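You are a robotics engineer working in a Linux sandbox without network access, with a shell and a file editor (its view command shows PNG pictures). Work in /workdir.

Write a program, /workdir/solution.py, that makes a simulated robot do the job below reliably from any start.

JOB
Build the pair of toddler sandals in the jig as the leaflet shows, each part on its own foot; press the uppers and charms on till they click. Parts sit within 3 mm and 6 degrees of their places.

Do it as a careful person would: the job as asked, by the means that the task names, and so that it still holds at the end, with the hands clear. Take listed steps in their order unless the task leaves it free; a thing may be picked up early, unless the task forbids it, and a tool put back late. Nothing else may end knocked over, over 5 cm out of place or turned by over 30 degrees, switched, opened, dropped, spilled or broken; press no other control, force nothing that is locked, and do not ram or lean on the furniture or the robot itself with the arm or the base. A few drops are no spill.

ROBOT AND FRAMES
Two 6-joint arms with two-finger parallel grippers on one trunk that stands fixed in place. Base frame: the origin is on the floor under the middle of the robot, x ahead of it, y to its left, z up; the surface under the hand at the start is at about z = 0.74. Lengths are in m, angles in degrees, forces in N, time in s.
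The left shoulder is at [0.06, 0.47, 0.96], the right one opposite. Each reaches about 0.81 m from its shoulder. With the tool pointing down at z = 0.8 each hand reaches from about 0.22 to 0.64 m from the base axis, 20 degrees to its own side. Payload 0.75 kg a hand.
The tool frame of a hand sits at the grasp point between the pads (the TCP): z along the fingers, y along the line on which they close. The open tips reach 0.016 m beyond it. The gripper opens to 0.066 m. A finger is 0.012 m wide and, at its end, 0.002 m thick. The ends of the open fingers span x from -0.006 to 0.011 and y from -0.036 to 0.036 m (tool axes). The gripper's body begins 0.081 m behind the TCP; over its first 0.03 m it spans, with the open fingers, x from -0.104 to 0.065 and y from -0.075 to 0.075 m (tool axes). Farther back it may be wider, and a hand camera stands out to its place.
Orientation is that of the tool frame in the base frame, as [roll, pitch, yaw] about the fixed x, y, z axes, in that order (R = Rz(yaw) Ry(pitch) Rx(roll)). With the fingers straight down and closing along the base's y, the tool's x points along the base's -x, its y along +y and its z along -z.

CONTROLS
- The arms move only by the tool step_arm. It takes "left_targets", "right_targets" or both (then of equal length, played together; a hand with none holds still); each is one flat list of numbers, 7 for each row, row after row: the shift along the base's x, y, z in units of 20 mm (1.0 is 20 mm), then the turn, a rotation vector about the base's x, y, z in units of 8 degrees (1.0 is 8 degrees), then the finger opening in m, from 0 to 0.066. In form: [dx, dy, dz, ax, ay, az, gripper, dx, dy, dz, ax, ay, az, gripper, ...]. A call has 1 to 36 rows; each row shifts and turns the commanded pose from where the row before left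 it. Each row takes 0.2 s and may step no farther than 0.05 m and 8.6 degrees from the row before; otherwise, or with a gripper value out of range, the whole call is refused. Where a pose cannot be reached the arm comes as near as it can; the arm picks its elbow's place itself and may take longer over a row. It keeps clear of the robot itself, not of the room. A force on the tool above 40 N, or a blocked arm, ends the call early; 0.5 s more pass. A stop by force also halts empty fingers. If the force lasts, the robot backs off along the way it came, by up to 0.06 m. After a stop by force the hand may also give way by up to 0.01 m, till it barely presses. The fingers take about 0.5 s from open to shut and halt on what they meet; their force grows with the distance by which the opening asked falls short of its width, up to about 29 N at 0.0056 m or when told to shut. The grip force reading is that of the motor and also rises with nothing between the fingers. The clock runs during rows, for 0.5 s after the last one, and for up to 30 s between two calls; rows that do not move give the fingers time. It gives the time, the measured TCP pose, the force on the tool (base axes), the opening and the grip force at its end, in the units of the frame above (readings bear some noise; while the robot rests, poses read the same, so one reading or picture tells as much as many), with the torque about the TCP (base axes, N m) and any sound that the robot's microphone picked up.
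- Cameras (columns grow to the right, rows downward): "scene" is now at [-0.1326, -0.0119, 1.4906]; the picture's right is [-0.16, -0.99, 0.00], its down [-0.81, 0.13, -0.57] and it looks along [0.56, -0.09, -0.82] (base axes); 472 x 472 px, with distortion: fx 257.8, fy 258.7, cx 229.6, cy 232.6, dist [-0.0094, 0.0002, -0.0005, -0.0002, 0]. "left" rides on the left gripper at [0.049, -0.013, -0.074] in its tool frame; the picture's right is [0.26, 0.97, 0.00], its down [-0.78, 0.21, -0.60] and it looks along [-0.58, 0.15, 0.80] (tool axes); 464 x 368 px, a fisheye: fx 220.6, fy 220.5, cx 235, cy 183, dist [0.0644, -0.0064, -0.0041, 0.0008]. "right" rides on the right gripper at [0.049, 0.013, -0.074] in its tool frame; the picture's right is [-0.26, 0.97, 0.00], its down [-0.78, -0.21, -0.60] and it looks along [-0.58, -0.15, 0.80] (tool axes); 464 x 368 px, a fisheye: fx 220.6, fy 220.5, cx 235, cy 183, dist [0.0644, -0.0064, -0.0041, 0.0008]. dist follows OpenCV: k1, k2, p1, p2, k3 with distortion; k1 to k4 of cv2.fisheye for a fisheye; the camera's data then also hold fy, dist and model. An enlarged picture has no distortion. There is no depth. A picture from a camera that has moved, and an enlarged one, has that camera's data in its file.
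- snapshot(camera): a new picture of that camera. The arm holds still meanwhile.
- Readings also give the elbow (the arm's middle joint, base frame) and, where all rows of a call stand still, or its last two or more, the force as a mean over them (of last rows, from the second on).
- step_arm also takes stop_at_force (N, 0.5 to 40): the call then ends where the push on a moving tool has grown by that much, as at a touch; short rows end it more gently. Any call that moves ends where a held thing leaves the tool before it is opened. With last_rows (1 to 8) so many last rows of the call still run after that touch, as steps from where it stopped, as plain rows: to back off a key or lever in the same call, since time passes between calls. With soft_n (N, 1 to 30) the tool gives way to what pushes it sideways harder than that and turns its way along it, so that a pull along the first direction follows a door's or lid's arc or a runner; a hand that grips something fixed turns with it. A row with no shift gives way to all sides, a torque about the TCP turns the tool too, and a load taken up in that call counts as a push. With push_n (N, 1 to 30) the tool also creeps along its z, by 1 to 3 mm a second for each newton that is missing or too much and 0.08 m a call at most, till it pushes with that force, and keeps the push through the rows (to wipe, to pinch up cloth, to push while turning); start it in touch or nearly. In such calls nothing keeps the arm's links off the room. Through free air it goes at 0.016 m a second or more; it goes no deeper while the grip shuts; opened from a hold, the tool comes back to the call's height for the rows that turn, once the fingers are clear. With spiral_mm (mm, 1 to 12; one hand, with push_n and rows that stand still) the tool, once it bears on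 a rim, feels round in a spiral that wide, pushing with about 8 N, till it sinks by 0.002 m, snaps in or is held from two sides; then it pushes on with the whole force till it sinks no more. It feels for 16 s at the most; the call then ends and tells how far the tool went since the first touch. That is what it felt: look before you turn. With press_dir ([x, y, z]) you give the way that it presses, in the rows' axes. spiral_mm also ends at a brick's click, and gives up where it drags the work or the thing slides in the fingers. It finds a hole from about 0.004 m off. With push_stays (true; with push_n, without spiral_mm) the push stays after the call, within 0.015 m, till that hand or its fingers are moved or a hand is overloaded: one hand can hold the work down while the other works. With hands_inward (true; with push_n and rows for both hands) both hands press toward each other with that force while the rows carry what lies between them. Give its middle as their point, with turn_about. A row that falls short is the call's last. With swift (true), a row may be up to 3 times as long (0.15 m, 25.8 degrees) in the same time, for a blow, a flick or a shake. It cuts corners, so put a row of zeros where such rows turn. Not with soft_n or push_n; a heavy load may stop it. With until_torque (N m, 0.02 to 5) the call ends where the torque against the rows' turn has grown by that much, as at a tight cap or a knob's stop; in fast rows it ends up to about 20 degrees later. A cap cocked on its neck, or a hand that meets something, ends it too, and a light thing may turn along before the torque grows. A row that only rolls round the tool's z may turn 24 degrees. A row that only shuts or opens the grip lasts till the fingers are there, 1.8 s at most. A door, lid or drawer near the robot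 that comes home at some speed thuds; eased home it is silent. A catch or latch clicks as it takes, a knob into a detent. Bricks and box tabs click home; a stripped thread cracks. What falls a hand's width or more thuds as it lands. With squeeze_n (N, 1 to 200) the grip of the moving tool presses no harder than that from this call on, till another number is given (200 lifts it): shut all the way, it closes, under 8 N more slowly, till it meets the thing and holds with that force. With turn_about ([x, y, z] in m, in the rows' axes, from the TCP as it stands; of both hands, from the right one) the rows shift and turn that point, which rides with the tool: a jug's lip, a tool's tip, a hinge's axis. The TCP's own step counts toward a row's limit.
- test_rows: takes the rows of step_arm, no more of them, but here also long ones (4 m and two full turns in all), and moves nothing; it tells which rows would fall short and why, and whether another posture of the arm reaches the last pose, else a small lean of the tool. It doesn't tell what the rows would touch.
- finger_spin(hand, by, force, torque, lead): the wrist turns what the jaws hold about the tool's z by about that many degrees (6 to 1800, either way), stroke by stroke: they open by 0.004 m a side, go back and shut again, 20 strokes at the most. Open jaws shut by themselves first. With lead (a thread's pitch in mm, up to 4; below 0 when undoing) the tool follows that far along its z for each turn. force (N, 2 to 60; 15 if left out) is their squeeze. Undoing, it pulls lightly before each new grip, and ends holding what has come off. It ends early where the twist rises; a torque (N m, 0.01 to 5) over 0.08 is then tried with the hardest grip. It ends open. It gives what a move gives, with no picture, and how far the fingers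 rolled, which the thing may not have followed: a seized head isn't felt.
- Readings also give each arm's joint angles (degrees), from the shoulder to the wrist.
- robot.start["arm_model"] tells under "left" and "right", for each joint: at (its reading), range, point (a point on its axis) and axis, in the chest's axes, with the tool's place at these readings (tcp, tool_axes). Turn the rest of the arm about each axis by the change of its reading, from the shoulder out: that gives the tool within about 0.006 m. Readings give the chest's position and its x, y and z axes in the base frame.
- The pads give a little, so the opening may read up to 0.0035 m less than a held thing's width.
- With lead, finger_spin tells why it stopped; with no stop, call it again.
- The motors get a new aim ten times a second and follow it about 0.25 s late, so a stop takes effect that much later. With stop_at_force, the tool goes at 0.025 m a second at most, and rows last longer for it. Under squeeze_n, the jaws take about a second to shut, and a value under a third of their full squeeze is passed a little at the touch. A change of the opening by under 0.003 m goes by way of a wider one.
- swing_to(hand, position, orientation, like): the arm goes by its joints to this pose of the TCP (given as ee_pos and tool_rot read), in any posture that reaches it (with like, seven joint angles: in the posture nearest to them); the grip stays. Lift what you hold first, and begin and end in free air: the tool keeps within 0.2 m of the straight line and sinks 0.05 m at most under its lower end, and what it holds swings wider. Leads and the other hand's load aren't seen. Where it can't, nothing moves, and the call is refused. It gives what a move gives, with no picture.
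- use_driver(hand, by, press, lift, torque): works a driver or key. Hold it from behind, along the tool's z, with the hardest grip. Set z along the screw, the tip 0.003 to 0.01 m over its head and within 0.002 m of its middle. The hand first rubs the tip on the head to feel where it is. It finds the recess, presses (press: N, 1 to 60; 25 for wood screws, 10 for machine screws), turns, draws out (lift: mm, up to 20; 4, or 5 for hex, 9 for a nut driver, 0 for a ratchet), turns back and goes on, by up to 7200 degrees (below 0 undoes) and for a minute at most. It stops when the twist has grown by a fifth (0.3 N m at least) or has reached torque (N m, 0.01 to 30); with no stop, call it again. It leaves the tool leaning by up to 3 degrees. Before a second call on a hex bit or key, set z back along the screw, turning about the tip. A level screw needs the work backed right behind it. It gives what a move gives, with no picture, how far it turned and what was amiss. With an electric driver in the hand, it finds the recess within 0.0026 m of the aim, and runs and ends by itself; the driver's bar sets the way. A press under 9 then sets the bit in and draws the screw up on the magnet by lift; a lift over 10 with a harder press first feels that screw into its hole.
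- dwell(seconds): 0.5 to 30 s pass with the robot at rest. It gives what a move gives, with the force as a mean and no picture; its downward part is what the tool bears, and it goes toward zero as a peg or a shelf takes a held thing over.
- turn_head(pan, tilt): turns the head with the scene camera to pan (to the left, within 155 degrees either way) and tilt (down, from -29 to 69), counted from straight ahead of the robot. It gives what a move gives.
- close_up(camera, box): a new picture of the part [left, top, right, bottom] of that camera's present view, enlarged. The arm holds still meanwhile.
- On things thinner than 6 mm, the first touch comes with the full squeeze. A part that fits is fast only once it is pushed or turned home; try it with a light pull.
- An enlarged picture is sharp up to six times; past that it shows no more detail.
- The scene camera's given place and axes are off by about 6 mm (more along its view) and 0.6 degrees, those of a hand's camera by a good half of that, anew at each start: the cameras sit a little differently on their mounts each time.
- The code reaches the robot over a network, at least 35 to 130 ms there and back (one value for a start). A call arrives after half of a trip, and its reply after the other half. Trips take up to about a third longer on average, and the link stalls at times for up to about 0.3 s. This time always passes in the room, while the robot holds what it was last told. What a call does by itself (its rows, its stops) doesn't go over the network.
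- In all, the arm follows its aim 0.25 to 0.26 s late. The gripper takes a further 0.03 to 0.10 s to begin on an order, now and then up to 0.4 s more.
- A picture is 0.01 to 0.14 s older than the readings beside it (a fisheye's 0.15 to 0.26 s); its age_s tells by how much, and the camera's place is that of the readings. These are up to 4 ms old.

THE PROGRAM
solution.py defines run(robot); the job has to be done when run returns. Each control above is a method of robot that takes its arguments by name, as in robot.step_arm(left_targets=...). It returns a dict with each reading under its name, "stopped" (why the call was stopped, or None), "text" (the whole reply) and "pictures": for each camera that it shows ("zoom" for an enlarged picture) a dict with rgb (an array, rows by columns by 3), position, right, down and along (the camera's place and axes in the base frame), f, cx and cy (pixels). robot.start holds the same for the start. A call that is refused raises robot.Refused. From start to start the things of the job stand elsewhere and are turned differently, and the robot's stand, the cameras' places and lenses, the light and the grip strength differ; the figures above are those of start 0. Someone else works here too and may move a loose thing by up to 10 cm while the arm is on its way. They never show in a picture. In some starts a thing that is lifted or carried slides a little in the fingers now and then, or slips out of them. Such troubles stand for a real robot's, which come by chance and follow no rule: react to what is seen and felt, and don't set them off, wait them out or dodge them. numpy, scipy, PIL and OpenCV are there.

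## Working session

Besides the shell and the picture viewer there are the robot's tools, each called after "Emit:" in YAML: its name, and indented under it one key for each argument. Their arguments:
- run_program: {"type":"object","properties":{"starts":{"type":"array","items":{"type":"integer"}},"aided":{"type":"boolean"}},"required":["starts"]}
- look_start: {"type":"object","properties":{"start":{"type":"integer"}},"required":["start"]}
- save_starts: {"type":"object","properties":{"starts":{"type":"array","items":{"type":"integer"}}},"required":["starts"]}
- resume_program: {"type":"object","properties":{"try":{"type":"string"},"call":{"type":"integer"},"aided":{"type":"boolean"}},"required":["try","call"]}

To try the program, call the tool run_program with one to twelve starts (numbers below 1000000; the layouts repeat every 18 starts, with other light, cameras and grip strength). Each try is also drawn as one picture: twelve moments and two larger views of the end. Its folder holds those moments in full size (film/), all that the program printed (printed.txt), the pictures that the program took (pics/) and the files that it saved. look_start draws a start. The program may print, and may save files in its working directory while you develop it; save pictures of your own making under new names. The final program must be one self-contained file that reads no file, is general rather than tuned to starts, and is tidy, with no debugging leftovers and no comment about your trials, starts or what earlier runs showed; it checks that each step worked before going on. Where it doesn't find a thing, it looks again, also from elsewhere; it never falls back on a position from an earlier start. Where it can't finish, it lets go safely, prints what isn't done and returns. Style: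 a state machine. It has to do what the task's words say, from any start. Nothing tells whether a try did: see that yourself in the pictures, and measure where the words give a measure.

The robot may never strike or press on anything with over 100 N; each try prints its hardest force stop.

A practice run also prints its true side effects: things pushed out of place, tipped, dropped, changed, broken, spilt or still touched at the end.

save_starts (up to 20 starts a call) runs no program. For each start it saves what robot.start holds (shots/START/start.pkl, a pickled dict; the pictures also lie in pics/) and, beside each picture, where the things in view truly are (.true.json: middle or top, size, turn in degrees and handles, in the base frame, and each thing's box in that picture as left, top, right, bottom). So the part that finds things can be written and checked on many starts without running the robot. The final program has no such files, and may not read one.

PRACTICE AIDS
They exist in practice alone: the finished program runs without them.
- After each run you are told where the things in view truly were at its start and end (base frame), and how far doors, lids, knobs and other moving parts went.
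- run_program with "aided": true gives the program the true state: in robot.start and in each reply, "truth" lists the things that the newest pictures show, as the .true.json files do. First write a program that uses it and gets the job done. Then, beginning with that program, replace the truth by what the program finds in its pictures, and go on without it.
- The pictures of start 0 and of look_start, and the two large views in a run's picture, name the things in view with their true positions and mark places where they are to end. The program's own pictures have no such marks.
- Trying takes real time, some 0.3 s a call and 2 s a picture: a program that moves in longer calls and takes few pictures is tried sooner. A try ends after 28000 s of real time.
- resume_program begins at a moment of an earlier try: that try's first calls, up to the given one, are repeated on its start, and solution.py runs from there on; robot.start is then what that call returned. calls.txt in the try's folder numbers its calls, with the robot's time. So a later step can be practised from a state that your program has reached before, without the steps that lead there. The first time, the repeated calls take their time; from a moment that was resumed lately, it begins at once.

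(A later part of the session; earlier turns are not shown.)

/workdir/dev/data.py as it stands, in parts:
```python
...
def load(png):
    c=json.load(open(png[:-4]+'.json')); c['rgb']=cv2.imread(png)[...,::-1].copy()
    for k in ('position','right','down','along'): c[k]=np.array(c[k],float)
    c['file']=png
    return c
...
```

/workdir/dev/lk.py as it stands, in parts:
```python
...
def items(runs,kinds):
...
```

Emit:
run_program:
  starts: [12,13,14,15]
  aided: true

```text
start 12: the program ran to its end; ended at 645 s after 365 calls; force stops 0; side effects: sd heel l is still touched; picture: runs/025_start12/film.png
truly, at the start (base frame, m): left outsole middle [0.58, 0.175, 0.755], turned -88.0 degrees; left midsole middle [0.697, -0.288, 0.744], turned -86.0 degrees; left footbed middle [0.58, 0.365, 0.744], turned -87.0 degrees; heel cushion middle [0.447, 0.273, 0.744], turned 67.0 degrees; ball cushion middle [0.364, -0.13, 0.744], turned -157.0 degrees; right outsole middle [0.498, -0.471, 0.755], turned 172.0 degrees; right midsole middle [0.586, 0.27, 0.744], turned -83.0 degrees; right footbed middle [0.552, -0.195, 0.744], turned -86.0 degrees; heel cushion middle [0.501, -0.281, 0.744], turned 22.0 degrees; ball cushion middle [0.415, -0.18, 0.744], turned 83.0 degrees; left toe cap middle [0.406, -0.426, 0.757], turned -178.0 degrees; clover charm middle [0.346, -0.378, 0.744], turned -169.0 degrees; left instep strap middle [0.658, 0.46, 0.762], turned -169.0 degrees; star charm middle [0.428, 0.441, 0.744], turned 97.0 degrees; left heel cup middle [0.403, -0.292, 0.76], turned -33.0 degrees; right toe cap middle [0.409, 0.354, 0.757], turned 3.0 degrees
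truly, at the end (base frame, m): left outsole middle [0.559, 0.046, 0.765], turned -90.0 degrees; left midsole middle [0.558, 0.045, 0.762], turned -90.0 degrees; left footbed middle [0.58, 0.365, 0.744], turned -87.0 degrees; heel cushion middle [0.526, 0.089, 1.119], turned 84.0 degrees; ball cushion middle [0.59, -0.067, 0.762], turned -90.0 degrees; right outsole middle [0.56, -0.067, 0.765], turned -90.0 degrees; right midsole middle [0.56, -0.067, 0.762], turned -90.0 degrees; right footbed middle [0.552, -0.195, 0.744], turned -86.0 degrees; heel cushion middle [0.501, -0.281, 0.744], turned 22.0 degrees; ball cushion middle [0.588, 0.045, 0.762], turned -97.0 degrees; left toe cap middle [0.406, -0.426, 0.757], turned -178.0 degrees; clover charm middle [0.346, -0.378, 0.744], turned -169.0 degrees; left instep strap middle [0.658, 0.46, 0.762], turned -169.0 degrees; left heel cup middle [0.403, -0.292, 0.76], turned -33.0 degrees; right toe cap middle [0.409, 0.354, 0.757], turned 3.0 degrees; right instep strap middle [0.647, -0.475, 0.762], turned 48.0 degrees
  r = _umath_linalg.det(a, signature=signature)
Traceback (most recent call last):
  File "scipy/spatial/transform/_rotation.pyx", line 1159, in scipy.spatial.transform._rotation.Rotation.from_matrix
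numpy.linalg.LinAlgError: SVD did not converge
numpy.linalg.LinAlgError: SVD did not converge

start 13: the program ran to its end; ended at 1686 s after 824 calls; force stops 0; side effects: none; picture: runs/025_start13/film.png
truly, at the start (base frame, m): left outsole middle [0.532, 0.025, 0.755], turned -90.0 degrees; left midsole middle [0.509, -0.451, 0.744], turned -96.0 degrees; left footbed middle [0.606, 0.287, 0.744], turned -8.0 degrees; heel cushion middle [0.301, 0.14, 0.744], turned 131.0 degrees; ball cushion middle [0.33, -0.122, 0.744], turned -106.0 degrees; right outsole middle [0.545, -0.599, 0.755], turned 51.0 degrees; right midsole middle [0.512, 0.117, 0.744], turned -88.0 degrees; right footbed middle [0.539, -0.352, 0.744], turned -95.0 degrees; heel cushion middle [0.338, -0.209, 0.744], turned -39.0 degrees; ball cushion middle [0.294, 0.015, 0.744], turned -19.0 degrees; left toe cap middle [0.396, -0.613, 0.757], turned -142.0 degrees; clover charm middle [0.284, -0.44, 0.744], turned -89.0 degrees; left instep strap middle [0.372, 0.16, 0.762], turned -95.0 degrees; star charm middle [0.314, 0.241, 0.744], turned -87.0 degrees; left heel cup middle [0.315, -0.325, 0.76], turned -66.0 degrees; right toe cap middle [0.451, 0.198, 0.757], turned 88.0 degrees
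truly, at the end (base frame, m): left outsole middle [0.511, -0.103, 0.765], turned -90.0 degrees; left midsole middle [0.512, -0.103, 0.762], turned -90.0 degrees; left footbed middle [0.511, -0.104, 0.77], turned -90.0 degrees; right outsole middle [0.511, -0.216, 0.765], turned -90.0 degrees; right midsole middle [0.511, -0.216, 0.762], turned -90.0 degrees; right footbed middle [0.51, -0.216, 0.77], turned -90.0 degrees; left toe cap middle [0.571, -0.104, 0.791], turned -90.0 degrees; clover charm middle [0.562, -0.104, 0.808], turned 90.0 degrees; left instep strap middle [0.517, -0.103, 0.797], turned -90.0 degrees; star charm middle [0.517, -0.103, 0.819], turned -162.0 degrees; left heel cup middle [0.457, -0.103, 0.794], turned -91.0 degrees; right toe cap middle [0.57, -0.216, 0.791], turned -90.0 degrees; flower charm middle [0.562, -0.215, 0.808], turned -150.0 degrees; right instep strap middle [0.517, -0.217, 0.797], turned -90.0 degrees; heart charm middle [0.516, -0.218, 0.819], turned -90.0 degrees; right heel cup middle [0.457, -0.217, 0.794], turned -91.0 degrees
both sandals are built

start 14: the program ran to its end; ended at 1806 s after 890 calls; force stops 0; side effects: none; picture: runs/025_start14/film.png
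truly, at the start (base frame, m): left outsole middle [0.522, 0.004, 0.755], turned -88.0 degrees; left midsole middle [0.524, -0.442, 0.744], turned -77.0 degrees; left footbed middle [0.632, 0.294, 0.744], turned -38.0 degrees; heel cushion middle [0.328, -0.101, 0.744], turned -145.0 degrees; ball cushion middle [0.347, -0.158, 0.744], turned -103.0 degrees; right outsole middle [0.713, -0.511, 0.755], turned 49.0 degrees; right midsole middle [0.463, 0.127, 0.744], turned -91.0 degrees; right footbed middle [0.528, -0.339, 0.744], turned -88.0 degrees; heel cushion middle [0.375, -0.002, 0.744], turned -154.0 degrees; ball cushion middle [0.381, -0.322, 0.744], turned -12.0 degrees; left toe cap middle [0.373, -0.393, 0.757], turned -96.0 degrees; clover charm middle [0.395, -0.659, 0.744], turned 87.0 degrees; left instep strap middle [0.506, 0.264, 0.762], turned 150.0 degrees; star charm middle [0.35, 0.192, 0.744], turned -169.0 degrees; left heel cup middle [0.374, -0.524, 0.76], turned -113.0 degrees; right toe cap middle [0.329, 0.287, 0.757], turned 63.0 degrees
truly, at the end (base frame, m): left outsole middle [0.511, -0.103, 0.765], turned -90.0 degrees; left midsole middle [0.512, -0.103, 0.762], turned -90.0 degrees; left footbed middle [0.511, -0.103, 0.77], turned -90.0 degrees; right outsole middle [0.509, -0.216, 0.765], turned -89.0 degrees; right midsole middle [0.51, -0.216, 0.762], turned -89.0 degrees; right footbed middle [0.509, -0.217, 0.77], turned -90.0 degrees; left toe cap middle [0.571, -0.104, 0.791], turned -89.0 degrees; left instep strap middle [0.517, -0.103, 0.797], turned -90.0 degrees; left heel cup middle [0.457, -0.103, 0.794], turned -91.0 degrees; right toe cap middle [0.569, -0.215, 0.791], turned -89.0 degrees; flower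 charm middle [0.56, -0.215, 0.808], turned -89.0 degrees; right instep strap middle [0.515, -0.216, 0.797], turned -89.0 degrees; heart charm middle [0.515, -0.217, 0.819], turned -88.0 degrees; right heel cup middle [0.456, -0.217, 0.794], turned -90.0 degrees; charm pack middle [0.36, 0.665, 0.749], turned -6.0 degrees; balm tin middle [0.35, 0.77, 0.749], turned -90.0 degrees
both sandals are built

start 15: the program ran to its end; ended at 2764 s after 1364 calls; force stops 0; side effects: none; picture: runs/025_start15/film.png
truly, at the start (base frame, m): left outsole middle [0.51, 0.018, 0.755], turned 106.0 degrees; left midsole middle [0.548, -0.437, 0.744], turned -89.0 degrees; left footbed middle [0.526, 0.213, 0.744], turned -91.0 degrees; heel cushion middle [0.39, 0.214, 0.744], turned -74.0 degrees; ball cushion middle [0.339, -0.123, 0.744], turned 125.0 degrees; right outsole middle [0.663, -0.558, 0.755], turned -72.0 degrees; right midsole middle [0.533, 0.128, 0.744], turned -89.0 degrees; right footbed middle [0.533, -0.331, 0.744], turned -89.0 degrees; heel cushion middle [0.319, -0.277, 0.744], turned 166.0 degrees; ball cushion middle [0.335, -0.219, 0.744], turned 22.0 degrees; left toe cap middle [0.373, -0.426, 0.757], turned -36.0 degrees; clover charm middle [0.308, -0.578, 0.744], turned 43.0 degrees; left instep strap middle [0.333, 0.139, 0.762], turned -123.0 degrees; star charm middle [0.644, 0.203, 0.744], turned 132.0 degrees; left heel cup middle [0.339, -0.346, 0.76], turned 90.0 degrees; right toe cap middle [0.341, 0.315, 0.757], turned -66.0 degrees
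truly, at the end (base frame, m): left outsole middle [0.509, -0.104, 0.765], turned -91.0 degrees; left midsole middle [0.508, -0.105, 0.762], turned -91.0 degrees; left footbed middle [0.526, 0.213, 0.744], turned -91.0 degrees; heel cushion middle [0.456, -0.104, 0.762], turned 91.0 degrees; right outsole middle [0.509, -0.216, 0.765], turned -90.0 degrees; right midsole middle [0.509, -0.216, 0.762], turned -90.0 degrees; right footbed middle [0.533, -0.331, 0.744], turned -89.0 degrees; heel cushion middle [0.457, -0.217, 0.762], turned -66.0 degrees; left toe cap middle [0.373, -0.426, 0.757], turned -36.0 degrees; clover charm middle [0.308, -0.578, 0.744], turned 43.0 degrees; left instep strap middle [0.333, 0.139, 0.762], turned -123.0 degrees; star charm middle [0.644, 0.203, 0.744], turned 132.0 degrees; left heel cup middle [0.339, -0.346, 0.76], turned 90.0 degrees; right toe cap middle [0.341, 0.315, 0.757], turned -66.0 degrees; flower charm middle [0.28, 0.257, 0.744], turned 111.0 degrees; right instep strap middle [0.431, -0.634, 0.762], turned 101.0 degrees
not done: right heel cushion, left footbed, right footbed, left toe cap, right toe cap, left heel cup, right heel cup, left strap, right strap, left clover, left star, right flower, right heart
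```

```bash
cd /workdir; grep -v "settle\|refresh" runs/025_start12/log.txt | tail -75 | cut -c1-260
```

```text
      trace 0.1501727347118599 0.71522397
[278 490s 724r] overlap 1.0 0.0 [0. 0. 0.] yaw 1.3 0.72 0.702991633336874 true-est [-5.07  1.24  0.15] yaw 0.2 tilt 0
[278 490s 724r] CHOOSE left heel cushion [('left', 28, 0.7, [0.45, 0.27], 25), ('left', 28, 0.7, [0.51, 0.05], 25)]
[282 500s 736r] examine left heel cushion {'left heel cushion': (np.float64(1.27), False, 0)} [-0.32  0.67  0.   -0.    0.   -0.25]
      trace 0.28358505155791963 0.85030323
[282 500s 737r] look#50 left blur 3.4 d [-0.2   0.03 -0.47  0.05 -0.1  -0.2 ] Lfoot:0.83/23 Rtoe :0.89/127 Rheel:0.73/98 Lstar:0.90/20 Rhear:1.00/12
      focus 0.96/171 moved [ 0.12  0.01  0.   -0.    0.    1.28] true-est [-4.52 -0.35 -0.05] yaw 0.0 tilt 0
      trace 0.2669481899734527 0.77439976
[285 504s 743r] look#51 left blur 2.2 d [-0.13  0.17  0.45 -0.01 -0.24 -0.04] Lfoot:1.00/13 Rtoe :0.87/168 Rheel:0.81/126 Lstar:0.33/18
      focus 0.95/180 moved [ 0.01 -0.28  0.   -0.    0.   -0.07] true-est [-4.78 -0.25 -0.05] yaw 0.1 tilt 0
[295 525s 762r] at grasp [-3.8   0.61 -1.55  4.48  0.03 -5.98] [ 0.3  0.5 -0.4]
[296 526s 763r] gripped 0.0 0.0246 17.1
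[304 532s 776r] SEARCH missing []
[304 532s 777r] CHOOSE left heel cushion [('left', 28, 0.7, [0.46, 0.26], 25), ('left', 28, 0.7, [0.51, 0.05], 25)]
[307 538s 785r] examine left heel cushion {'left heel cushion': (np.float64(1.25), False, 0)} [  -0.36    0.65    0.      0.     -0.   -178.97]
      trace 0.24041533449846936 0.8619978
[307 538s 786r] look#52 left blur 2.8 d [-0.07  0.53  0.24  0.16 -0.23  0.13] Ljig:1.00/23 Lfoot:0.53/59 Rtoe :0.89/141 Rheel:0.90/104 Rhear:1.00/16
      focus 0.98/172 moved [ 0.05 -0.26  0.    0.    0.   -1.57] true-est [-5.98  1.15 -0.05] yaw 0.4 tilt 0
[307 538s 786r] CHOOSE left heel cushion [('left', 28, 0.7, [0.46, 0.26], 25), ('left', 28, 0.7, [0.51, 0.05], 25)]
      trace 0.2651559677710008 0.86106646
[310 543s 794r] look#53 left blur 3.0 d [ 0.84  0.11 -0.02  0.14 -0.09 -0.07] Ljig:0.98/47 Lfoot:0.92/84 Rheel:0.80/107 Rflow:0.72/18
      focus 0.94/173 moved [-0.74  1.53  0.   -0.   -0.   -0.03] true-est [-4.81 -0.08 -0.05] yaw 0.4 tilt 0
      trace 0.2523824553138331 0.8119314
[313 547s 801r] look#54 left blur 1.9 d [-0.18 -0.16  0.67 -0.09 -0.1   0.04] Lfoot:0.82/71 Rheel:0.82/92
      focus 0.98/180 moved [-0.04 -0.38 -0.   -0.    0.    0.18] true-est [-4.89  0.3  -0.05] yaw 0.2 tilt 0
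[323 568s 820r] at grasp [ 1.66  2.02 -0.18  4.13  0.29 -5.95] [ 1.   0.6 -1. ]
[324 569s 821r] gripped 0.0231 0.0246 22.1
      trace 0.3124306283306082 0.6999155
[328 575s 837r] look#55 left blur 2.6 d [ 0.31 -0.16  0.06 -0.03 -0.07  0.06] Ljig:0.71/298 Louts:0.72/39 Routs:0.82/85 Lmids:0.97/329 Rmids:1.00/137 Lball:0.84/25 Rball:0.54/13 Rfoot:0.88/69 Rheel:0.85/47 Rhear:1.00/19
      held 0.97/155 moved [-0.5  1.7  0.  -0.   0.  -0.6] true-est [-5.8   0.26 -0.31] yaw -0.4 tilt 1
[328 575s 837r] REPLAN [('left', 28, 0.0, [0.46, 0.26], 23), ('left', 28, 3.3, [0.51, 0.04], 23)]
[328 575s 837r] travel left 3 room -inf 0.15 0.1
      trace 0.3243484167128338 0.7115249
[331 579s 846r] look#56 left blur 1.1 d [-0.1  -0.06 -0.01 -0.01  0.02 -0.03] Ljig:0.72/296 Louts:0.76/37 Routs:0.84/81 Lmids:0.95/333 Rmids:0.99/140 Lball:0.92/25 Rball:0.64/14 Rfoot:0.82/72 Rheel:0.83/48 Rhear:0.95/20
      held 0.96/157 moved [ 0.    0.12  0.   -0.    0.   -0.06] true-est [-6.01  0.4  -0.58] yaw -0.4 tilt 1
      trace 0.3086954932729023 0.7057904
[334 582s 855r] look#57 left blur 1.0 d [ 0.13 -0.07  0.07  0.01  0.05 -0.04] Ljig:0.70/286 Louts:0.92/26 Routs:0.85/80 Lmids:0.96/318 Rmids:0.99/150 Lball:0.96/26 Rball:0.56/16 Rfoot:0.86/73 Rheel:0.84/50 Rhear:0.95/19
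      held 0.97/156 moved [ 0.14  0.02  0.   -0.    0.    0.17] true-est [-5.35  0.83 -0.61] yaw -0.7 tilt 1
[343 598s 874r] wiggled [  6.09  28.39 215.35] [-2.7  1.9 -0.6] False
[346 609s 888r] probed [ 10.62  16.07 127.72] [ 2.9 -1.8  0.2] False
[348 618s 900r] wiggled [  7.72  17.37 246.49] [ 0.6 -0.2 -0.2] False
[351 631s 915r] probed [  9.87  21.37 201.54] [ 1.1 -0.5 -0.3] False
[351 631s 915r] BACK OFF 1
[352 633s 918r] travel left 13 room -inf 0.15 0.1
      trace 0.26804982177157605 0.6477214
[355 634s 924r] look#58 left blur 2.8 d [-0.04 -1.25 -2.36  0.17  0.08 -0.83] Ljig:0.37/754
      held 0.97/156 moved [-0.16 -0.11  0.    0.   -0.   -0.46] true-est [-5.58 -2.28 -2.61] yaw -1.6 tilt 3
      trace 0.2867095140312413 0.64092445
[359 637s 932r] look#59 left blur 2.1 d [ 0.01 -0.51 -0.54  0.08  0.22 -0.11] Ljig:0.36/771
      held 0.94/158 moved [-0.01  0.14  0.    0.   -0.    0.04] true-est [-3.9  -3.26 -1.16] yaw -1.2 tilt 3
Traceback (most recent call last):
  File "solution.py", line 2539, in run
    job.run()
    ~~~~~~~^^
  File "solution.py", line 1873, in run
    state = state()
  File "solution.py", line 2264, in align
    misses.append(self.miss(T) / MM)  #LOG
                  ~~~~~~~~~^^^
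  File "solution.py", line 1408, in miss
    return np.linalg.norm(np.r_[(T - tool)[:3, 3] * (1, 1, height_counts), gap(T, tool)[1] * MM])
                                                                           ~~~^^^^^^^^^
  File "solution.py", line 74, in gap
    d = untwist(inverse(A) @ B)
  File "solution.py", line 64, in untwist
    return np.r_[T[:3, 3], Rotation.from_matrix(T[:3, :3]).as_rotvec()]
                           ~~~~~~~~~~~~~~~~~~~~^^^^^^^^^^^
  File "scipy/spatial/transform/_rotation.pyx", line 1159, in scipy.spatial.transform._rotation.Rotation.from_matrix
numpy.linalg.LinAlgError: SVD did not converge
```

```bash
cd /workdir; for s in 13 14 15; do echo == $s; grep -E "CHOOSE|SQUARE|squared|SABOT|overlap|stroke|stopped|SEARCH|SCOUT|scouted|REPLAN|BACK OFF|pop|HARD" runs/025_start$s/log.txt | grep -v "CHOOSE.*\(sole\|footbed\|toe cap\|heel cup\|strap\|clover\|star\|flower\|heart\)" | cut -c1-230 | head -${N:-60}; done
```

```text
== 13
[172 295s 398r] CHOOSE left ball cushion [('right', 28, 0.4, [0.33, -0.12], 27), ('right', 28, 0.4, [0.54, -0.1], 27)]
[200 356s 487r] SABOTAGE turn -15
[204 360s 496r] overlap 1.0 0.0 [0. 0. 0.] yaw -12.4 0.8 0.5856243460263011 true-est [-1.06  1.85  0.14] yaw -12.6 tilt 0
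[211 377s 511r] stroke [1.9 1.2 6.9] [ 0.59  0.54 -0.69]
[212 381s 518r] stroked [2.2 1.7 5.3] [ 1.2   0.22 -0.65] 12.366463194803819 12.448471416245619
[216 388s 528r] overlap 1.0 0.0 [0. 0. 0.] yaw -10.6 0.79 0.4684593909469802 true-est [-1.53  1.84  0.14] yaw -11.6 tilt 0
[223 404s 544r] stroke [-2.6 -2.5  6.1] [-0.08 -0.68 -0.51]
[224 409s 551r] stroked [-1.1 -0.9  1.9] [ 0.08 -1.13 -0.12] 10.217039546255508 10.582869456781411
[228 415s 565r] overlap 1.0 0.0 [0. 0. 0.] yaw -9.5 0.79 0.5790925008036527 true-est [-2.64  1.95  0.13] yaw -10.7 tilt 0
[235 432s 581r] stroke [-2.4 -1.2  5.4] [-1.18 -2.06 -0.55]
[236 436s 589r] stroked [-2.4 -2.2  1.8] [-2.01 -2.35 -0.4 ] 9.288340165775098 9.503753846410255
[240 442s 603r] overlap 1.0 0.0 [0. 0. 0.] yaw -9.3 0.69 0.7024252532225599 true-est [-2.52  1.    0.13] yaw -9.6 tilt 0
[247 459s 621r] stroke [-4.5 -3.2  7.9] [ 0.83  0.1  -0.7 ]
[248 463s 629r] stroked [ 1.6 -0.8  3.3] [ 0.62  0.91 -0.31] 9.12868754338034 9.331433584386726
[252 469s 641r] overlap 1.0 0.0 [0. 0. 0.] yaw -8.5 0.7 0.6242976007061193 true-est [-2.64  0.93  0.13] yaw -8.7 tilt 0
[257 482s 654r] stroke [-0.3  0.8  1. ] [-1.44 -1.7   1.  ]
[258 486s 659r] stroked [2.9 2.  1.2] [-1.76 -3.06 -0.4 ] 8.355215990750402 8.456525853764628
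[262 492s 671r] overlap 1.0 0.0 [0. 0. 0.] yaw -8.6 0.7 0.6920704115902375 true-est [-2.75  0.94  0.12] yaw -8.6 tilt 0
[262 492s 671r] CHOOSE right ball cushion [('right', 22, 0.8, [0.3, 0.01], 29), ('right', 22, 0.7, [0.54, -0.22], 29)]
[289 545s 771r] SQUARE 0.8305707896445159 [ 0.15  0.16 -0.55]
[293 551s 782r] overlap 0.88 0.0 [0. 0. 0.] yaw 0.8 0.69 0.1509197188985508 true-est [-2.13  2.11  0.16] yaw 0.9 tilt 0
[293 551s 782r] CHOOSE left heel cushion [('right', 28, 0.7, [0.34, -0.21], 25), ('right', 28, 0.7, [0.46, -0.1], 25)]
[315 595s 868r] SQUARE 0.0450553914488718 [-1.18 -0.51 -1.6 ]
[319 602s 881r] overlap 1.0 0.0 [0. 0. 0.] yaw 5.6 0.44 0.8979259052959465 true-est [-2.6   0.34  0.12] yaw 1.1 tilt 0
[326 618s 897r] stroke [0.6 0.  7.9] [ 1.18  0.93 -0.61]
[327 622s 907r] stroked [-1.4 -2.2  3.2] [ 0.78  0.37 -0.59] -5.290699226285008 -5.601348708205312
[331 628s 922r] overlap 1.0 0.0 [0. 0. 0.] yaw 0.6 0.51 0.682998199735559 true-est [-2.35  0.69  0.11] yaw -2.0 tilt 0
[331 628s 923r] CHOOSE right heel cushion [('right', 28, 1.4, [0.3, 0.14], 25), ('right', 28, 0.8, [0.46, -0.22], 25)]
[361 690s 1019r] SABOTAGE turn 12
[365 694s 1028r] overlap 1.0 0.0 [0. 0. 0.] yaw 13.1 0.53 0.3652923238004082 true-est [-1.05  0.91  0.13] yaw 12.5 tilt 0
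[372 711s 1044r] stroke [1.  0.4 5.3] [ 0.9  -0.94 -0.71]
[373 715s 1053r] stroked [ 0.4 -0.3  5.6] [ 0.47 -0.72 -0.65] -12.259347382449523 -13.06032027776938
[377 720s 1065r] overlap 1.0 0.0 [0. 0. 0.] yaw 9.0 0.56 0.508487346094845 true-est [-1.58  1.37  0.12] yaw 8.5 tilt 0
[383 734s 1081r] stroke [1.5 1.7 8.6] [ 0.67 -0.57 -0.77]
[384 738s 1090r] stroked [-1.5 -1.8  3.3] [ 0.41 -0.03 -0.68] -8.287950237683626 -8.988068765309325
[388 744s 1102r] overlap 1.0 0.0 [0. 0. 0.] yaw 4.0 0.61 0.41884160920956076 true-est [-1.69  1.31  0.11] yaw 3.5 tilt 0
== 14
[68 87s 145r] REPLAN [('right', 36, 0.0, [0.53, 0.0], 48), ('right', 36, 2.5, [0.51, -0.11], 48)]
[92 130s 195r] stroke [ 0.1  0.  11.9] [ 1.08 -0.26  0.81]
[93 135s 199r] stroked [4.7 0.2 2.1] [-92.82 -24.04   1.21] 0.625414253164972 0.0
[100 141s 210r] SEARCH missing []
[200 343s 449r] CHOOSE left ball cushion [('right', 28, 0.4, [0.35, -0.16], 27), ('right', 28, 0.4, [0.54, -0.11], 27)]
[229 408s 546r] SABOTAGE turn -15
[233 411s 556r] overlap 1.0 0.0 [0. 0. 0.] yaw -14.3 0.76 0.5712589105295934 true-est [-3.85  5.69  0.15] yaw -14.1 tilt 0
[240 428s 574r] stroke [ 2.6  2.9 10. ] [ 1.27  0.01 -0.84]
[241 433s 582r] stroked [-0.1  0.3  3.4] [ 2.4  -0.23 -0.15] 14.119218435544902 14.269997693653742
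[245 439s 598r] overlap 1.0 0.0 [0. 0. 0.] yaw -11.6 0.8 0.09918090794169938 true-est [-4.3   4.94  0.14] yaw -13.0 tilt 0
[250 452s 611r] stroke [-0.2  0.9  3.5] [-0.97 -2.69 -0.68]
[251 456s 620r] stroked [4.1 4.5 5.7] [-0.82 -1.94 -0.84] 11.55978158665319 11.637120230096574
[255 462s 633r] overlap 1.0 0.0 [0. 0. 0.] yaw -10.0 0.7 0.1273006991980477 true-est [-4.5   5.    0.14] yaw -10.9 tilt 0
[262 480s 653r] stroke [-3.  -2.2  7.8] [ 0.8  -1.87 -0.45]
[263 484s 661r] stroked [0.6 0.8 2.9] [ 0.52 -1.8  -0.18] 10.005670126477856 10.003023092859717
[267 490s 674r] overlap 1.0 0.0 [0. 0. 0.] yaw -7.7 0.66 0.4475953293147758 true-est [-4.62  5.04  0.14] yaw -10.0 tilt 0
[274 507s 691r] stroke [1.7 3.  9.8] [ 0.16 -0.99 -0.78]
[275 512s 699r] stroked [0.6 0.2 2.8] [ 2.08 -3.42 -0.43] 7.3773752503204575 7.680574388627778
[279 518s 712r] overlap 1.0 0.0 [0. 0. 0.] yaw -7.3 0.62 0.8629295424349044 true-est [-4.66  4.09  0.13] yaw -8.9 tilt 0
[285 532s 726r] stroke [-0.1  1.1  5.1] [ 1.   -2.23 -0.53]
[286 536s 735r] stroked [-0.2 -0.2  3.2] [ 4.04 -5.27 -0.49] 7.207013635232988 7.269548139214797
[290 543s 748r] overlap 1.0 0.0 [0. 0. 0.] yaw -5.9 0.57 0.7094269482240477 true-est [-5.61  4.35  0.13] yaw -7.7 tilt 0
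[290 543s 748r] CHOOSE right ball cushion [('right', 22, 0.4, [0.39, -0.33], 27), ('right', 22, 0.4, [0.54, -0.22], 27)]
[321 605s 854r] SQUARE 0.4558093154234696 [ 0.1   0.07 -0.7 ]
[325 612s 865r] overlap 1.0 0.0 [0. 0. 0.] yaw 2.7 0.6 0.33743857423246937 true-est [-3.96  5.32  0.16] yaw 2.5 tilt 0
[325 612s 866r] CHOOSE left heel cushion [('right', 22, 0.7, [0.33, -0.1], 25), ('right', 22, 0.7, [0.46, -0.11], 25)]
[354 673s 967r] SQUARE -0.11579289103706229 [ 0.27 -0.86  0.11]
[358 680s 979r] overlap 1.0 0.0 [0. 0. 0.] yaw 2.9 0.55 0.5998924830627634 true-est [-4.29  3.78  0.13] yaw 2.1 tilt 0
[358 680s 979r] CHOOSE right heel cushion [('right', 22, 0.7, [0.38, -0.01], 25), ('right', 22, 0.7, [0.46, -0.22], 25)]
[390 746s 1080r] SABOTAGE turn 12
[394 750s 1090r] overlap 1.0 0.0 [0. 0. 0.] yaw 8.2 0.55 0.852928067447187 true-est [-3.72  3.97  0.15] yaw 9.0 tilt 0
[401 768s 1108r] stroke [-1.1  0.   5.4] [ 1.75 -1.8  -0.66]
[402 772s 1118r] stroked [-0.9 -1.   1.9] [ 1.73 -1.6  -0.46] -7.39183971585858 -8.215555757056697
[406 777s 1129r] overlap 1.0 0.0 [0. 0. 0.] yaw 5.9 0.53 0.9101826868264681 true-est [-4.07  4.14  0.14] yaw 5.8 tilt 0
[413 794s 1146r] stroke [-3.  -0.1  7.8] [ 2.67 -2.31 -0.56]
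[414 798s 1156r] stroked [-2.9 -1.4  2.8] [ 2.16 -2.63 -0.34] -5.496245412639997 -5.886305031624755
[418 803s 1169r] overlap 1.0 0.0 [0. 0. 0.] yaw 4.8 0.54 0.8448234833036319 true-est [-3.93  4.5   0.14] yaw 3.5 tilt 0
== 15
[108 163s 241r] SEARCH missing []
[208 363s 481r] CHOOSE left ball cushion [('right', 28, 0.4, [0.33, -0.23], 27), ('right', 28, 0.4, [0.54, -0.11], 27)]
[233 417s 574r] SABOTAGE turn -15
[237 421s 583r] overlap 1.0 0.0 [0. 0. 0.] yaw -13.4 0.83 0.7028132040106682 true-est [2.04 8.98 0.15] yaw -13.8 tilt 0
[244 438s 600r] stroke [2.2 1.1 5.8] [-1.31  0.39 -0.52]
[245 442s 608r] stroked [-4.5 -3.6  2.6] [-2.33 -0.44  0.02] 13.430959466755567 13.411270732056545
[249 450s 623r] overlap 1.0 0.0 [0. 0. 0.] yaw -10.6 0.63 0.9354045092819137 true-est [0.73 9.01 0.15] yaw -12.7 tilt 0
[256 469s 643r] stroke [-3.9 -4.1  7.7] [ 0.3  -0.06 -0.52]
[257 474s 652r] stroked [-3.6 -2.6  2.4] [-0.33 -0.6  -0.1 ] 10.343357794617859 10.613090965516095
[261 481s 666r] overlap 1.0 0.0 [0. 0. 0.] yaw -10.2 0.64 0.9951749926234998 true-est [0.61 8.9  0.14] yaw -11.7 tilt 0
[268 500s 686r] stroke [ 0.2 -0.1  5.2] [ 0.27  0.21 -0.37]
[269 504s 694r] stroked [1.6 1.3 2.7] [ 0.05 -0.09 -0.35] 10.027724936460386 10.22951068790876
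[273 512s 708r] overlap 1.0 0.0 [0. 0. 0.] yaw -11.0 0.68 1.0592908824195073 true-est [0.58 7.99 0.14] yaw -11.7 tilt 0
[280 531s 726r] stroke [ 0.7 -0.7  4.3] [-2.11 -1.9  -0.55]
[281 536s 736r] stroked [0.3 0.8 2.1] [-2.65 -2.6  -0.3 ] 10.669792646034598 10.963413006445446
[285 544s 750r] overlap 1.0 0.0 [0. 0. 0.] yaw -9.5 0.68 1.061171906709789 true-est [0.57 8.09 0.14] yaw -9.7 tilt 0
[291 560s 766r] stroke [1.5 0.7 1.3] [-2.38 -1.91  2.69]
[292 565s 775r] stroked [1.7 0.5 1.8] [-4.82 -4.67 -0.66] 9.283837557593506 9.533234082602386
[296 573s 790r] overlap 1.0 0.0 [0. 0. 0.] yaw -8.8 0.72 0.9700907445895486 true-est [0.56 8.26 0.13] yaw -9.7 tilt 0
[296 573s 790r] CHOOSE right ball cushion [('right', 22, 0.4, [0.34, -0.13], 27), ('right', 22, 0.4, [0.54, -0.23], 27)]
[326 634s 892r] SQUARE -0.5207288088099611 [0.75 1.6  1.76]
[330 641s 905r] overlap 1.0 0.0 [0. 0. 0.] yaw -3.6 0.71 0.7852300037092976 true-est [3.26 9.87 0.15] yaw -1.2 tilt 0
[330 641s 905r] CHOOSE left heel cushion [('left', 28, 0.4, [0.39, 0.21], 22), ('left', 28, 0.4, [0.31, -0.09], 22), ('right', 28, 0.7, [0.31, -0.09], 25), ('right', 28, 0.7, [0.45, -0.11], 25)]
[351 683s 964r] CHOOSE left heel cushion [('right', 22, 0.7, [0.31, -0.09], 25), ('right', 22, 0.7, [0.45, -0.11], 25)]
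[382 746s 1061r] SQUARE -0.0015666996529279508 [-0.17 -0.45  0.56]
[386 753s 1073r] overlap 1.0 0.0 [0. 0. 0.] yaw 2.4 0.63 0.2698491750286364 true-est [1.71 8.15 0.11] yaw 1.7 tilt 0
[386 753s 1073r] CHOOSE right heel cushion [('right', 22, 0.7, [0.32, -0.28], 25), ('right', 22, 0.7, [0.45, -0.22], 25)]
[389 759s 1083r] CHOOSE right heel cushion [('right', 22, 0.7, [0.32, -0.29], 25), ('right', 22, 0.7, [0.45, -0.22], 25)]
NEW KEYS {'stopped in row 5 (right hand)': 'the held thing left the tool; the commanded pose is now the measured one'}
   [414] STOP stopped in row 5 (right hand): the held thing left the tool; the commanded pose is now the measured one
stopped: stopped in row 5 (right hand): the held thing left the tool; the commanded pose is now the measured one
[421 818s 1169r] SEARCH missing ['right heel cushion']
[421 818s 1169r] SCOUT right heel cushion [ 0.47 -0.23  0.74] 3
[424 824s 1179r] scouted [ 0.45 -0.23  0.74] (np.float64(0.27), 0.0, np.False_, 0, array([ 0.45, -0.23,  0.77])) true-est [ 2.39  8.6  -7.87] yaw 18.0 tilt 0
[424 824s 1179r] SCOUT right heel cushion [ 0.47 -0.23  0.74] 2
[427 828s 1188r] scouted [ 0.45 -0.23  0.74] (np.float64(0.27), 0.0, np.False_, 0, array([ 0.45, -0.23,  0.77])) true-est [ 2.18  8.66 -7.87] yaw 18.0 tilt 0
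[427 828s 1188r] SCOUT right heel cushion [ 0.46 -0.22  0.78] 1
[430 833s 1199r] scouted [ 0.45 -0.23  0.74] (np.float64(0.27), 0.0, np.False_, 0, array([ 0.45, -0.23,  0.77])) true-est [ 2.59  8.02 -7.87] yaw 18.0 tilt 0
[435 839s 1208r] SEARCH missing ['right heel cushion']
[435 839s 1208r] SCOUT right heel cushion [ 0.47 -0.23  0.74] 3
[438 844s 1218r] scouted [ 0.45 -0.23  0.74] (np.float64(0.27), 0.0, np.False_, 0, array([ 0.46, -0.23,  0.77])) true-est [ 1.97  8.32 -7.87] yaw 18.0 tilt 0
[438 844s 1218r] SCOUT right heel cushion [ 0.47 -0.23  0.74] 2
[441 849s 1228r] scouted [ 0.45 -0.23  0.74] (np.float64(0.27), 0.0, np.False_, 0, array([ 0.45, -0.23,  0.77])) true-est [ 2.37  8.18 -7.87] yaw 18.0 tilt 0
[441 849s 1228r] SCOUT right heel cushion [ 0.46 -0.22  0.78] 1
[444 854s 1237r] scouted [ 0.45 -0.23  0.74] (np.float64(0.27), 0.0, np.False_, 0, array([ 0.45, -0.23,  0.77])) true-est [ 2.38  8.11 -7.88] yaw 18.0 tilt 0
[449 860s 1246r] SEARCH missing ['right heel cushion']
[449 860s 1246r] SCOUT right heel cushion [ 0.47 -0.23  0.74] 3
[452 865s 1256r] scouted [ 0.45 -0.23  0.74] (np.float64(0.27), 0.0, np.False_, 0, array([ 0.45, -0.23,  0.77])) true-est [ 2.13  8.55 -7.88] yaw 18.0 tilt 0
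[452 865s 1256r] SCOUT right heel cushion [ 0.47 -0.23  0.74] 2
[455 869s 1266r] scouted [ 0.45 -0.23  0.74] (np.float64(0.27), 0.0, np.False_, 0, array([ 0.45, -0.23,  0.77])) true-est [ 2.17  8.44 -7.88] yaw 18.0 tilt 0
[455 869s 1266r] SCOUT right heel cushion [ 0.46 -0.22  0.78] 1
[458 874s 1276r] scouted [ 0.45 -0.23  0.74] (np.float64(0.27), 0.0, np.False_, 0, array([ 0.45, -0.23,  0.77])) true-est [ 2.42  8.25 -7.88] yaw 6.0 tilt 0
[463 880s 1286r] SEARCH missing ['right heel cushion']
[463 880s 1286r] SCOUT right heel cushion [ 0.47 -0.23  0.74] 15
[466 886s 1297r] scouted [ 0.45 -0.23  0.74] (np.float64(0.27), 0.0, np.False_, 0, array([ 0.45, -0.23,  0.77])) true-est [ 2.1   8.43 -7.88] yaw 18.0 tilt 0
[466 886s 1297r] SCOUT right heel cushion [ 0.47 -0.23  0.74] 14
[469 890s 1306r] scouted [ 0.45 -0.23  0.74] (np.float64(0.27), 0.0, np.False_, 0, array([ 0.45, -0.23,  0.77])) true-est [ 2.38  8.16 -7.88] yaw 18.0 tilt 0
[469 890s 1306r] SCOUT right heel cushion [ 0.46 -0.22  0.78] 13
[472 895s 1315r] scouted [ 0.45 -0.23  0.74] (np.float64(0.27), 0.0, np.False_, 0, array([ 0.45, -0.23,  0.77])) true-est [ 2.39  8.1  -7.88] yaw 18.0 tilt 0
[472 895s 1315r] SCOUT right heel cushion [ 0.32 -0.5   0.74] 12
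```

View /workdir/runs/025_start14/film.png

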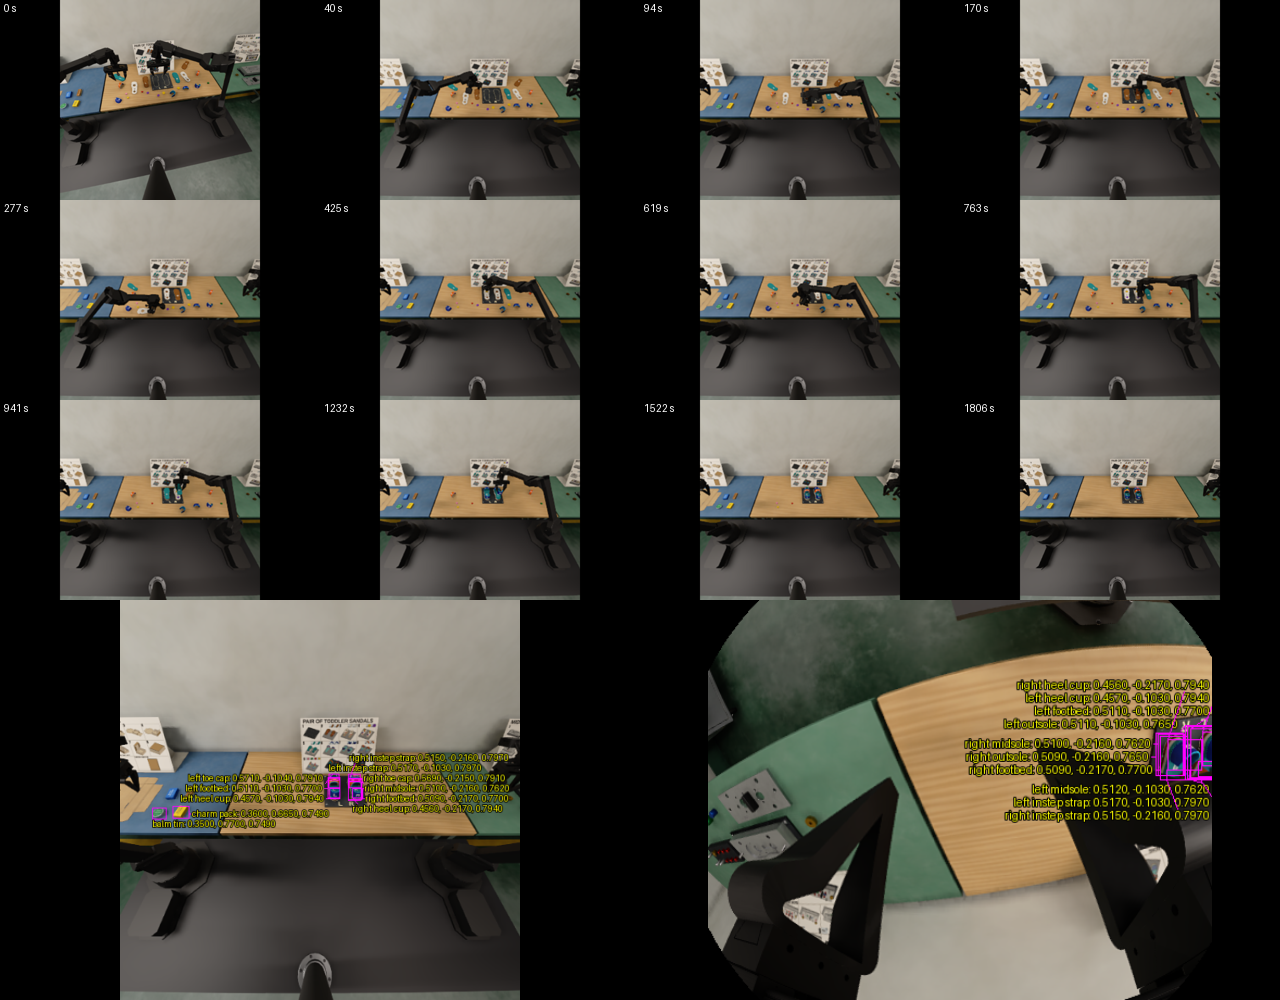

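```bash
cd /workdir; python3 - <<'E'
import pickle,numpy as np
np.set_printoptions(precision=1,suppress=True,linewidth=220)
M=pickle.load(open('runs/025_start12/moves.pkl','rb'))
for m in M:
    if 'path' in m and m['t']>480 and m['hand']=='left': print(round(m['t']),len(m['path']),'goal',m['path'][-1],'end',m['end'],'d',m['end']-m['path'][-1])
E
grep -n "" runs/025_start12/calls.txt | sed -n 278,300p | cut -c1-200; python3 -c "
import pickle
s=pickle.load(open('/workdir/shots/0/start.pkl','rb'))
for j in s['arm_model']['left']['joints'] if isinstance(s['arm_model']['left'],dict) and 'joints' in s['arm_model']['left'] else s['arm_model']['left'].items(): print(j)"
```

```text
500 10 goal [ 15.   24.9 110.2  39.6  43.4  79.6] end [ 15.8  21.9 114.   42.4  37.1  83.3] d [ 0.7 -2.9  3.8  2.8 -6.3  3.7]
504 6 goal [ 15.2  31.5 111.1  46.3  37.6  71.9] end [ 15.8  29.4 115.6  52.2  31.2  72.9] d [ 0.7 -2.1  4.5  5.8 -6.4  1. ]
507 3 goal [ 15.   31.5 111.   46.6  37.8  71.5] end [ 15.8  29.4 115.7  52.4  31.3  72.5] d [ 0.8 -2.1  4.6  5.8 -6.5  1.1]
509 3 goal [ 15.   31.5 111.   46.6  37.8  71.5] end [ 15.7  29.6 115.3  52.   31.6  72.6] d [ 0.6 -1.9  4.2  5.4 -6.2  1.1]
511 3 goal [ 15.   31.5 111.   46.6  37.8  71.5] end [ 15.7  29.7 115.1  51.7  31.6  72.7] d [ 0.6 -1.9  4.   5.1 -6.2  1.3]
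513 3 goal [ 15.   31.5 111.   46.6  37.8  71.5] end [ 15.6  29.7 115.1  52.   31.8  72.5] d [ 0.5 -1.9  4.1  5.4 -5.9  1. ]
515 3 goal [ 15.   31.5 111.   46.6  37.8  71.5] end [ 15.6  29.7 115.1  51.6  31.7  72.8] d [ 0.5 -1.8  4.1  4.9 -6.1  1.3]
517 3 goal [ 15.   33.3 110.9  48.4  36.6  69.3] end [ 15.5  31.6 115.1  54.9  30.7  69.6] d [ 0.5 -1.8  4.2  6.6 -6.   0.3]
519 3 goal [ 15.   33.3 110.9  48.4  36.6  69.3] end [ 15.5  31.6 115.1  54.8  30.6  69.5] d [ 0.5 -1.8  4.2  6.4 -6.1  0.2]
521 3 goal [ 15.   33.3 110.9  48.4  36.6  69.3] end [ 15.6  31.6 114.9  54.1  30.6  70. ] d [ 0.5 -1.7  4.   5.7 -6.1  0.7]
523 3 goal [ 15.   33.3 110.9  48.4  36.6  69.3] end [ 15.5  31.6 115.1  54.9  30.5  69.3] d [ 0.5 -1.7  4.2  6.6 -6.1  0. ]
525 3 goal [ 15.   33.3 110.9  48.4  36.6  69.3] end [ 15.5  31.7 114.9  54.3  30.8  69.6] d [ 0.5 -1.7  4.   6.  -5.8  0.3]
529 5 goal [ 15.5  22.6 114.7  43.   36.8  83. ] end [ 16.1  20.6 118.1  45.6  30.5  86.9] d [ 0.6 -2.   3.5  2.5 -6.3  3.9]
532 10 goal [-36.3 -20.8 113.3  -1.7  88.8 -37.3] end [-39.7 -18.4 111.5   2.   92.1 -34.5] d [-3.4  2.4 -1.8  3.7  3.3  2.8]
538 13 goal [ 42.   31.1  98.4 -36.3  56.6 -69.6] end [ 42.2  33.1  94.2 -33.7  63.3 -65.5] d [ 0.2  2.  -4.3  2.6  6.8  4. ]
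543 10 goal [17.5 38.4 84.6 25.1 73.1 52.3] end [16.5 36.1 89.  28.5 68.  55. ] d [-1.  -2.3  4.4  3.4 -5.2  2.7]
547 6 goal [17.3 43.9 85.1 26.  68.  49.2] end [16.4 41.4 90.1 29.9 63.1 51.6] d [-0.9 -2.5  5.   3.9 -5.   2.4]
550 3 goal [17.3 43.8 85.2 26.2 68.  49.3] end [16.4 41.4 90.2 30.  62.6 52.1] d [-0.9 -2.4  5.   3.8 -5.4  2.8]
552 3 goal [17.3 43.8 85.2 26.2 68.  49.3] end [16.4 41.4 90.2 30.1 63.  51.5] d [-0.9 -2.4  5.   3.9 -5.   2.2]
554 3 goal [17.3 43.8 85.2 26.2 68.  49.3] end [16.6 41.5 90.1 29.9 62.9 51.7] d [-0.7 -2.3  4.9  3.7 -5.1  2.4]
556 3 goal [17.3 43.8 85.2 26.2 68.  49.3] end [16.6 41.5 90.1 30.  63.  51.4] d [-0.7 -2.3  4.9  3.7 -5.   2.1]
558 3 goal [17.3 43.8 85.2 26.2 68.  49.3] end [16.6 41.5 90.2 29.9 63.2 51.5] d [-0.7 -2.3  5.   3.6 -4.8  2.2]
560 3 goal [17.3 45.3 85.  26.5 66.8 48.6] end [16.6 42.8 90.  30.2 61.9 50.9] d [-0.7 -2.5  5.   3.6 -4.9  2.3]
562 3 goal [17.3 45.3 85.  26.5 66.8 48.6] end [16.6 43.  89.9 30.4 61.9 50.5] d [-0.7 -2.3  4.9  3.9 -4.9  1.9]
564 3 goal [17.3 45.3 85.  26.5 66.8 48.6] end [16.6 43.  90.  30.2 61.8 50.7] d [-0.7 -2.3  5.   3.7 -5.   2.1]
566 3 goal [17.3 45.3 85.  26.5 66.8 48.6] end [16.6 43.  89.8 30.3 61.9 51. ] d [-0.7 -2.3  4.8  3.8 -4.9  2.4]
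568 3 goal [17.3 45.3 85.  26.5 66.8 48.6] end [16.6 43.  89.8 30.1 61.9 51.1] d [-0.7 -2.3  4.8  3.6 -4.9  2.5]
571 6 goal [16.5 35.8 89.6 28.5 68.3 55.2] end [16.1 33.2 94.3 32.  63.2 57.7] d [-0.4 -2.5  4.7  3.4 -5.1  2.5]
575 12 goal [ 42.5  42.4  71.7   6.4  39.1 163. ] end [ 43.8  41.2  73.6  -0.8  37.1 175.2] d [ 1.4 -1.2  1.9 -7.2 -1.9 12.2]
579 4 goal [ 42.6  42.4  71.7   5.6  38.8 164.7] end [ 43.8  41.2  73.6  -0.8  37.1 175.2] d [ 1.2 -1.2  1.9 -6.4 -1.8 10.5]
582 6 goal [ 42.6  47.7  72.8   6.7  32.5 163.4] end [ 43.8  41.2  73.6  -0.6  36.4 175.1] d [ 1.2 -6.6  0.8 -7.3  3.9 11.8]
585 6 goal [ 42.6  48.   72.7   6.9  32.4 162.9] end [ 43.2  41.1  73.7   0.2  37.5 175.3] d [ 0.7 -6.8  0.9 -6.7  5.2 12.4]
586 6 goal [ 42.6  48.   72.7   6.9  32.4 162.9] end [ 42.8  40.6  73.7   0.8  38.4 174.8] d [ 0.2 -7.4  0.9 -6.1  6.  11.9]
586 7 goal [ 42.6  48.   72.7   6.9  32.4 162.9] end [ 42.4  39.3  73.6   1.   39.9 175.1] d [-0.2 -8.7  0.9 -5.9  7.6 12.1]
587 8 goal [ 42.6  48.   72.7   6.9  32.4 162.9] end [ 42.2  38.5  73.7   1.4  41.1 175. ] d [-0.4 -9.5  0.9 -5.5  8.8 12.1]
588 8 goal [ 42.6  48.   72.7   6.9  32.4 162.9] end [ 41.8  37.5  73.6   1.9  42.6 175.3] d [ -0.8 -10.5   0.8  -5.   10.2  12.4]
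590 33 goal [ 42.6  48.3  72.7   7.   32.  162.8] end [ 41.3  36.   73.1   2.1  44.4 175.5] d [ -1.3 -12.3   0.3  -4.9  12.4  12.7]
609 75 goal [ 42.6  48.7  72.7   7.1  31.7 162.7] end [ 41.   36.1  69.3   3.6  46.4 171. ] d [ -1.6 -12.6  -3.4  -3.5  14.8   8.3]
631 85 goal [ 42.6  48.7  72.7   7.1  31.7 162.7] end [ 40.5  32.4  61.4   3.3  58.1 171.4] d [ -2.1 -16.3 -11.3  -3.8  26.5   8.7]
633 20 goal [ 42.6  42.5  71.6   5.6  39.  164.5] end [ 39.7  42.3  16.6   2.4  91.9 174.9] d [ -2.9  -0.2 -55.   -3.2  52.9  10.5]
634 14 goal [ 42.6  42.5  71.6   5.6  39.  164.5] end [ 39.7  42.8  15.5   2.4  92.9 175. ] d [ -2.9   0.3 -56.   -3.2  53.9  10.5]
637 30 goal [ 42.6  47.8  72.7   6.5  32.6 163.7] end [39.2  nan  nan  nan  nan  nan] d [-3.5  nan  nan  nan  nan  nan]
640 31 goal [ 42.6  48.   72.6   6.5  32.4 163.6] end [ 39.1  40.   21.4   2.4  90.  175.2] d [ -3.6  -8.  -51.3  -4.1  57.6  11.6]
642 30 goal [ 42.6  48.   72.6   6.5  32.4 163.6] end [ 38.5  43.3  13.7   2.5  94.2 175.3] d [ -4.1  -4.7 -58.9  -4.1  61.8  11.7]
644 30 goal [ 42.6  48.   72.6   6.5  32.4 163.6] end [38.1  nan  nan  nan  nan  nan] d [-4.5  nan  nan  nan  nan  nan]
278:278 491.1 s close_up
279:279 496.5 s step_arm
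280:280 500.0 s step_arm
281:281 500.6 s snapshot
282:282 500.8 s close_up
283:283 503.9 s step_arm
284:284 504.4 s snapshot
285:285 504.7 s close_up
286:286 507.1 s step_arm
287:287 509.0 s step_arm
288:288 511.0 s step_arm
289:289 512.9 s step_arm
290:290 514.9 s step_arm
291:291 516.9 s step_arm
292:292 518.8 s step_arm
293:293 520.8 s step_arm
294:294 522.8 s step_arm
295:295 524.7 s step_arm
296:296 525.7 s step_arm
297:297 526.6 s step_arm
298:298 529.0 s step_arm
299:299 532.5 s step_arm
300:300 532.5 s close_up
('at', [51.52, 14.97, 0.0, 81.39, 0.02, 84.85, 51.21])
('range', [[-175.0, 175.0], [-104.0, 70.0], [0.0, 0.0], [2.0, 178.0], [-175.0, 175.0], [-105.0, 126.0], [-175.0, 175.0]])
('point', [[0.06, 0.47, -0.048], [0.06, 0.47, 0.0], [0.06, 0.47, 0.0], [0.144, 0.3643, 0.2744], [0.2677, 0.2087, 0.2523], [0.3296, 0.1309, 0.2412], [0.3282, 0.1326, 0.1365]])
('axis', [[0.0, 0.0, -1.0], [0.7828, 0.6223, 0.0], [0.0, 0.0, 0.0], [0.7828, 0.6223, 0.0], [-0.6185, 0.778, 0.1107], [0.7828, 0.6223, -0.0003], [0.0133, -0.0163, 0.9998]])
('slides', [False, False, False, False, False, False, False])
('tcp', [0.327, 0.1342, 0.0415])
('tool_axes', [[-0.9999, 0.0043, 0.0126], [0.0045, 0.9999, 0.0162], [-0.0125, 0.0163, -0.9998]])
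```

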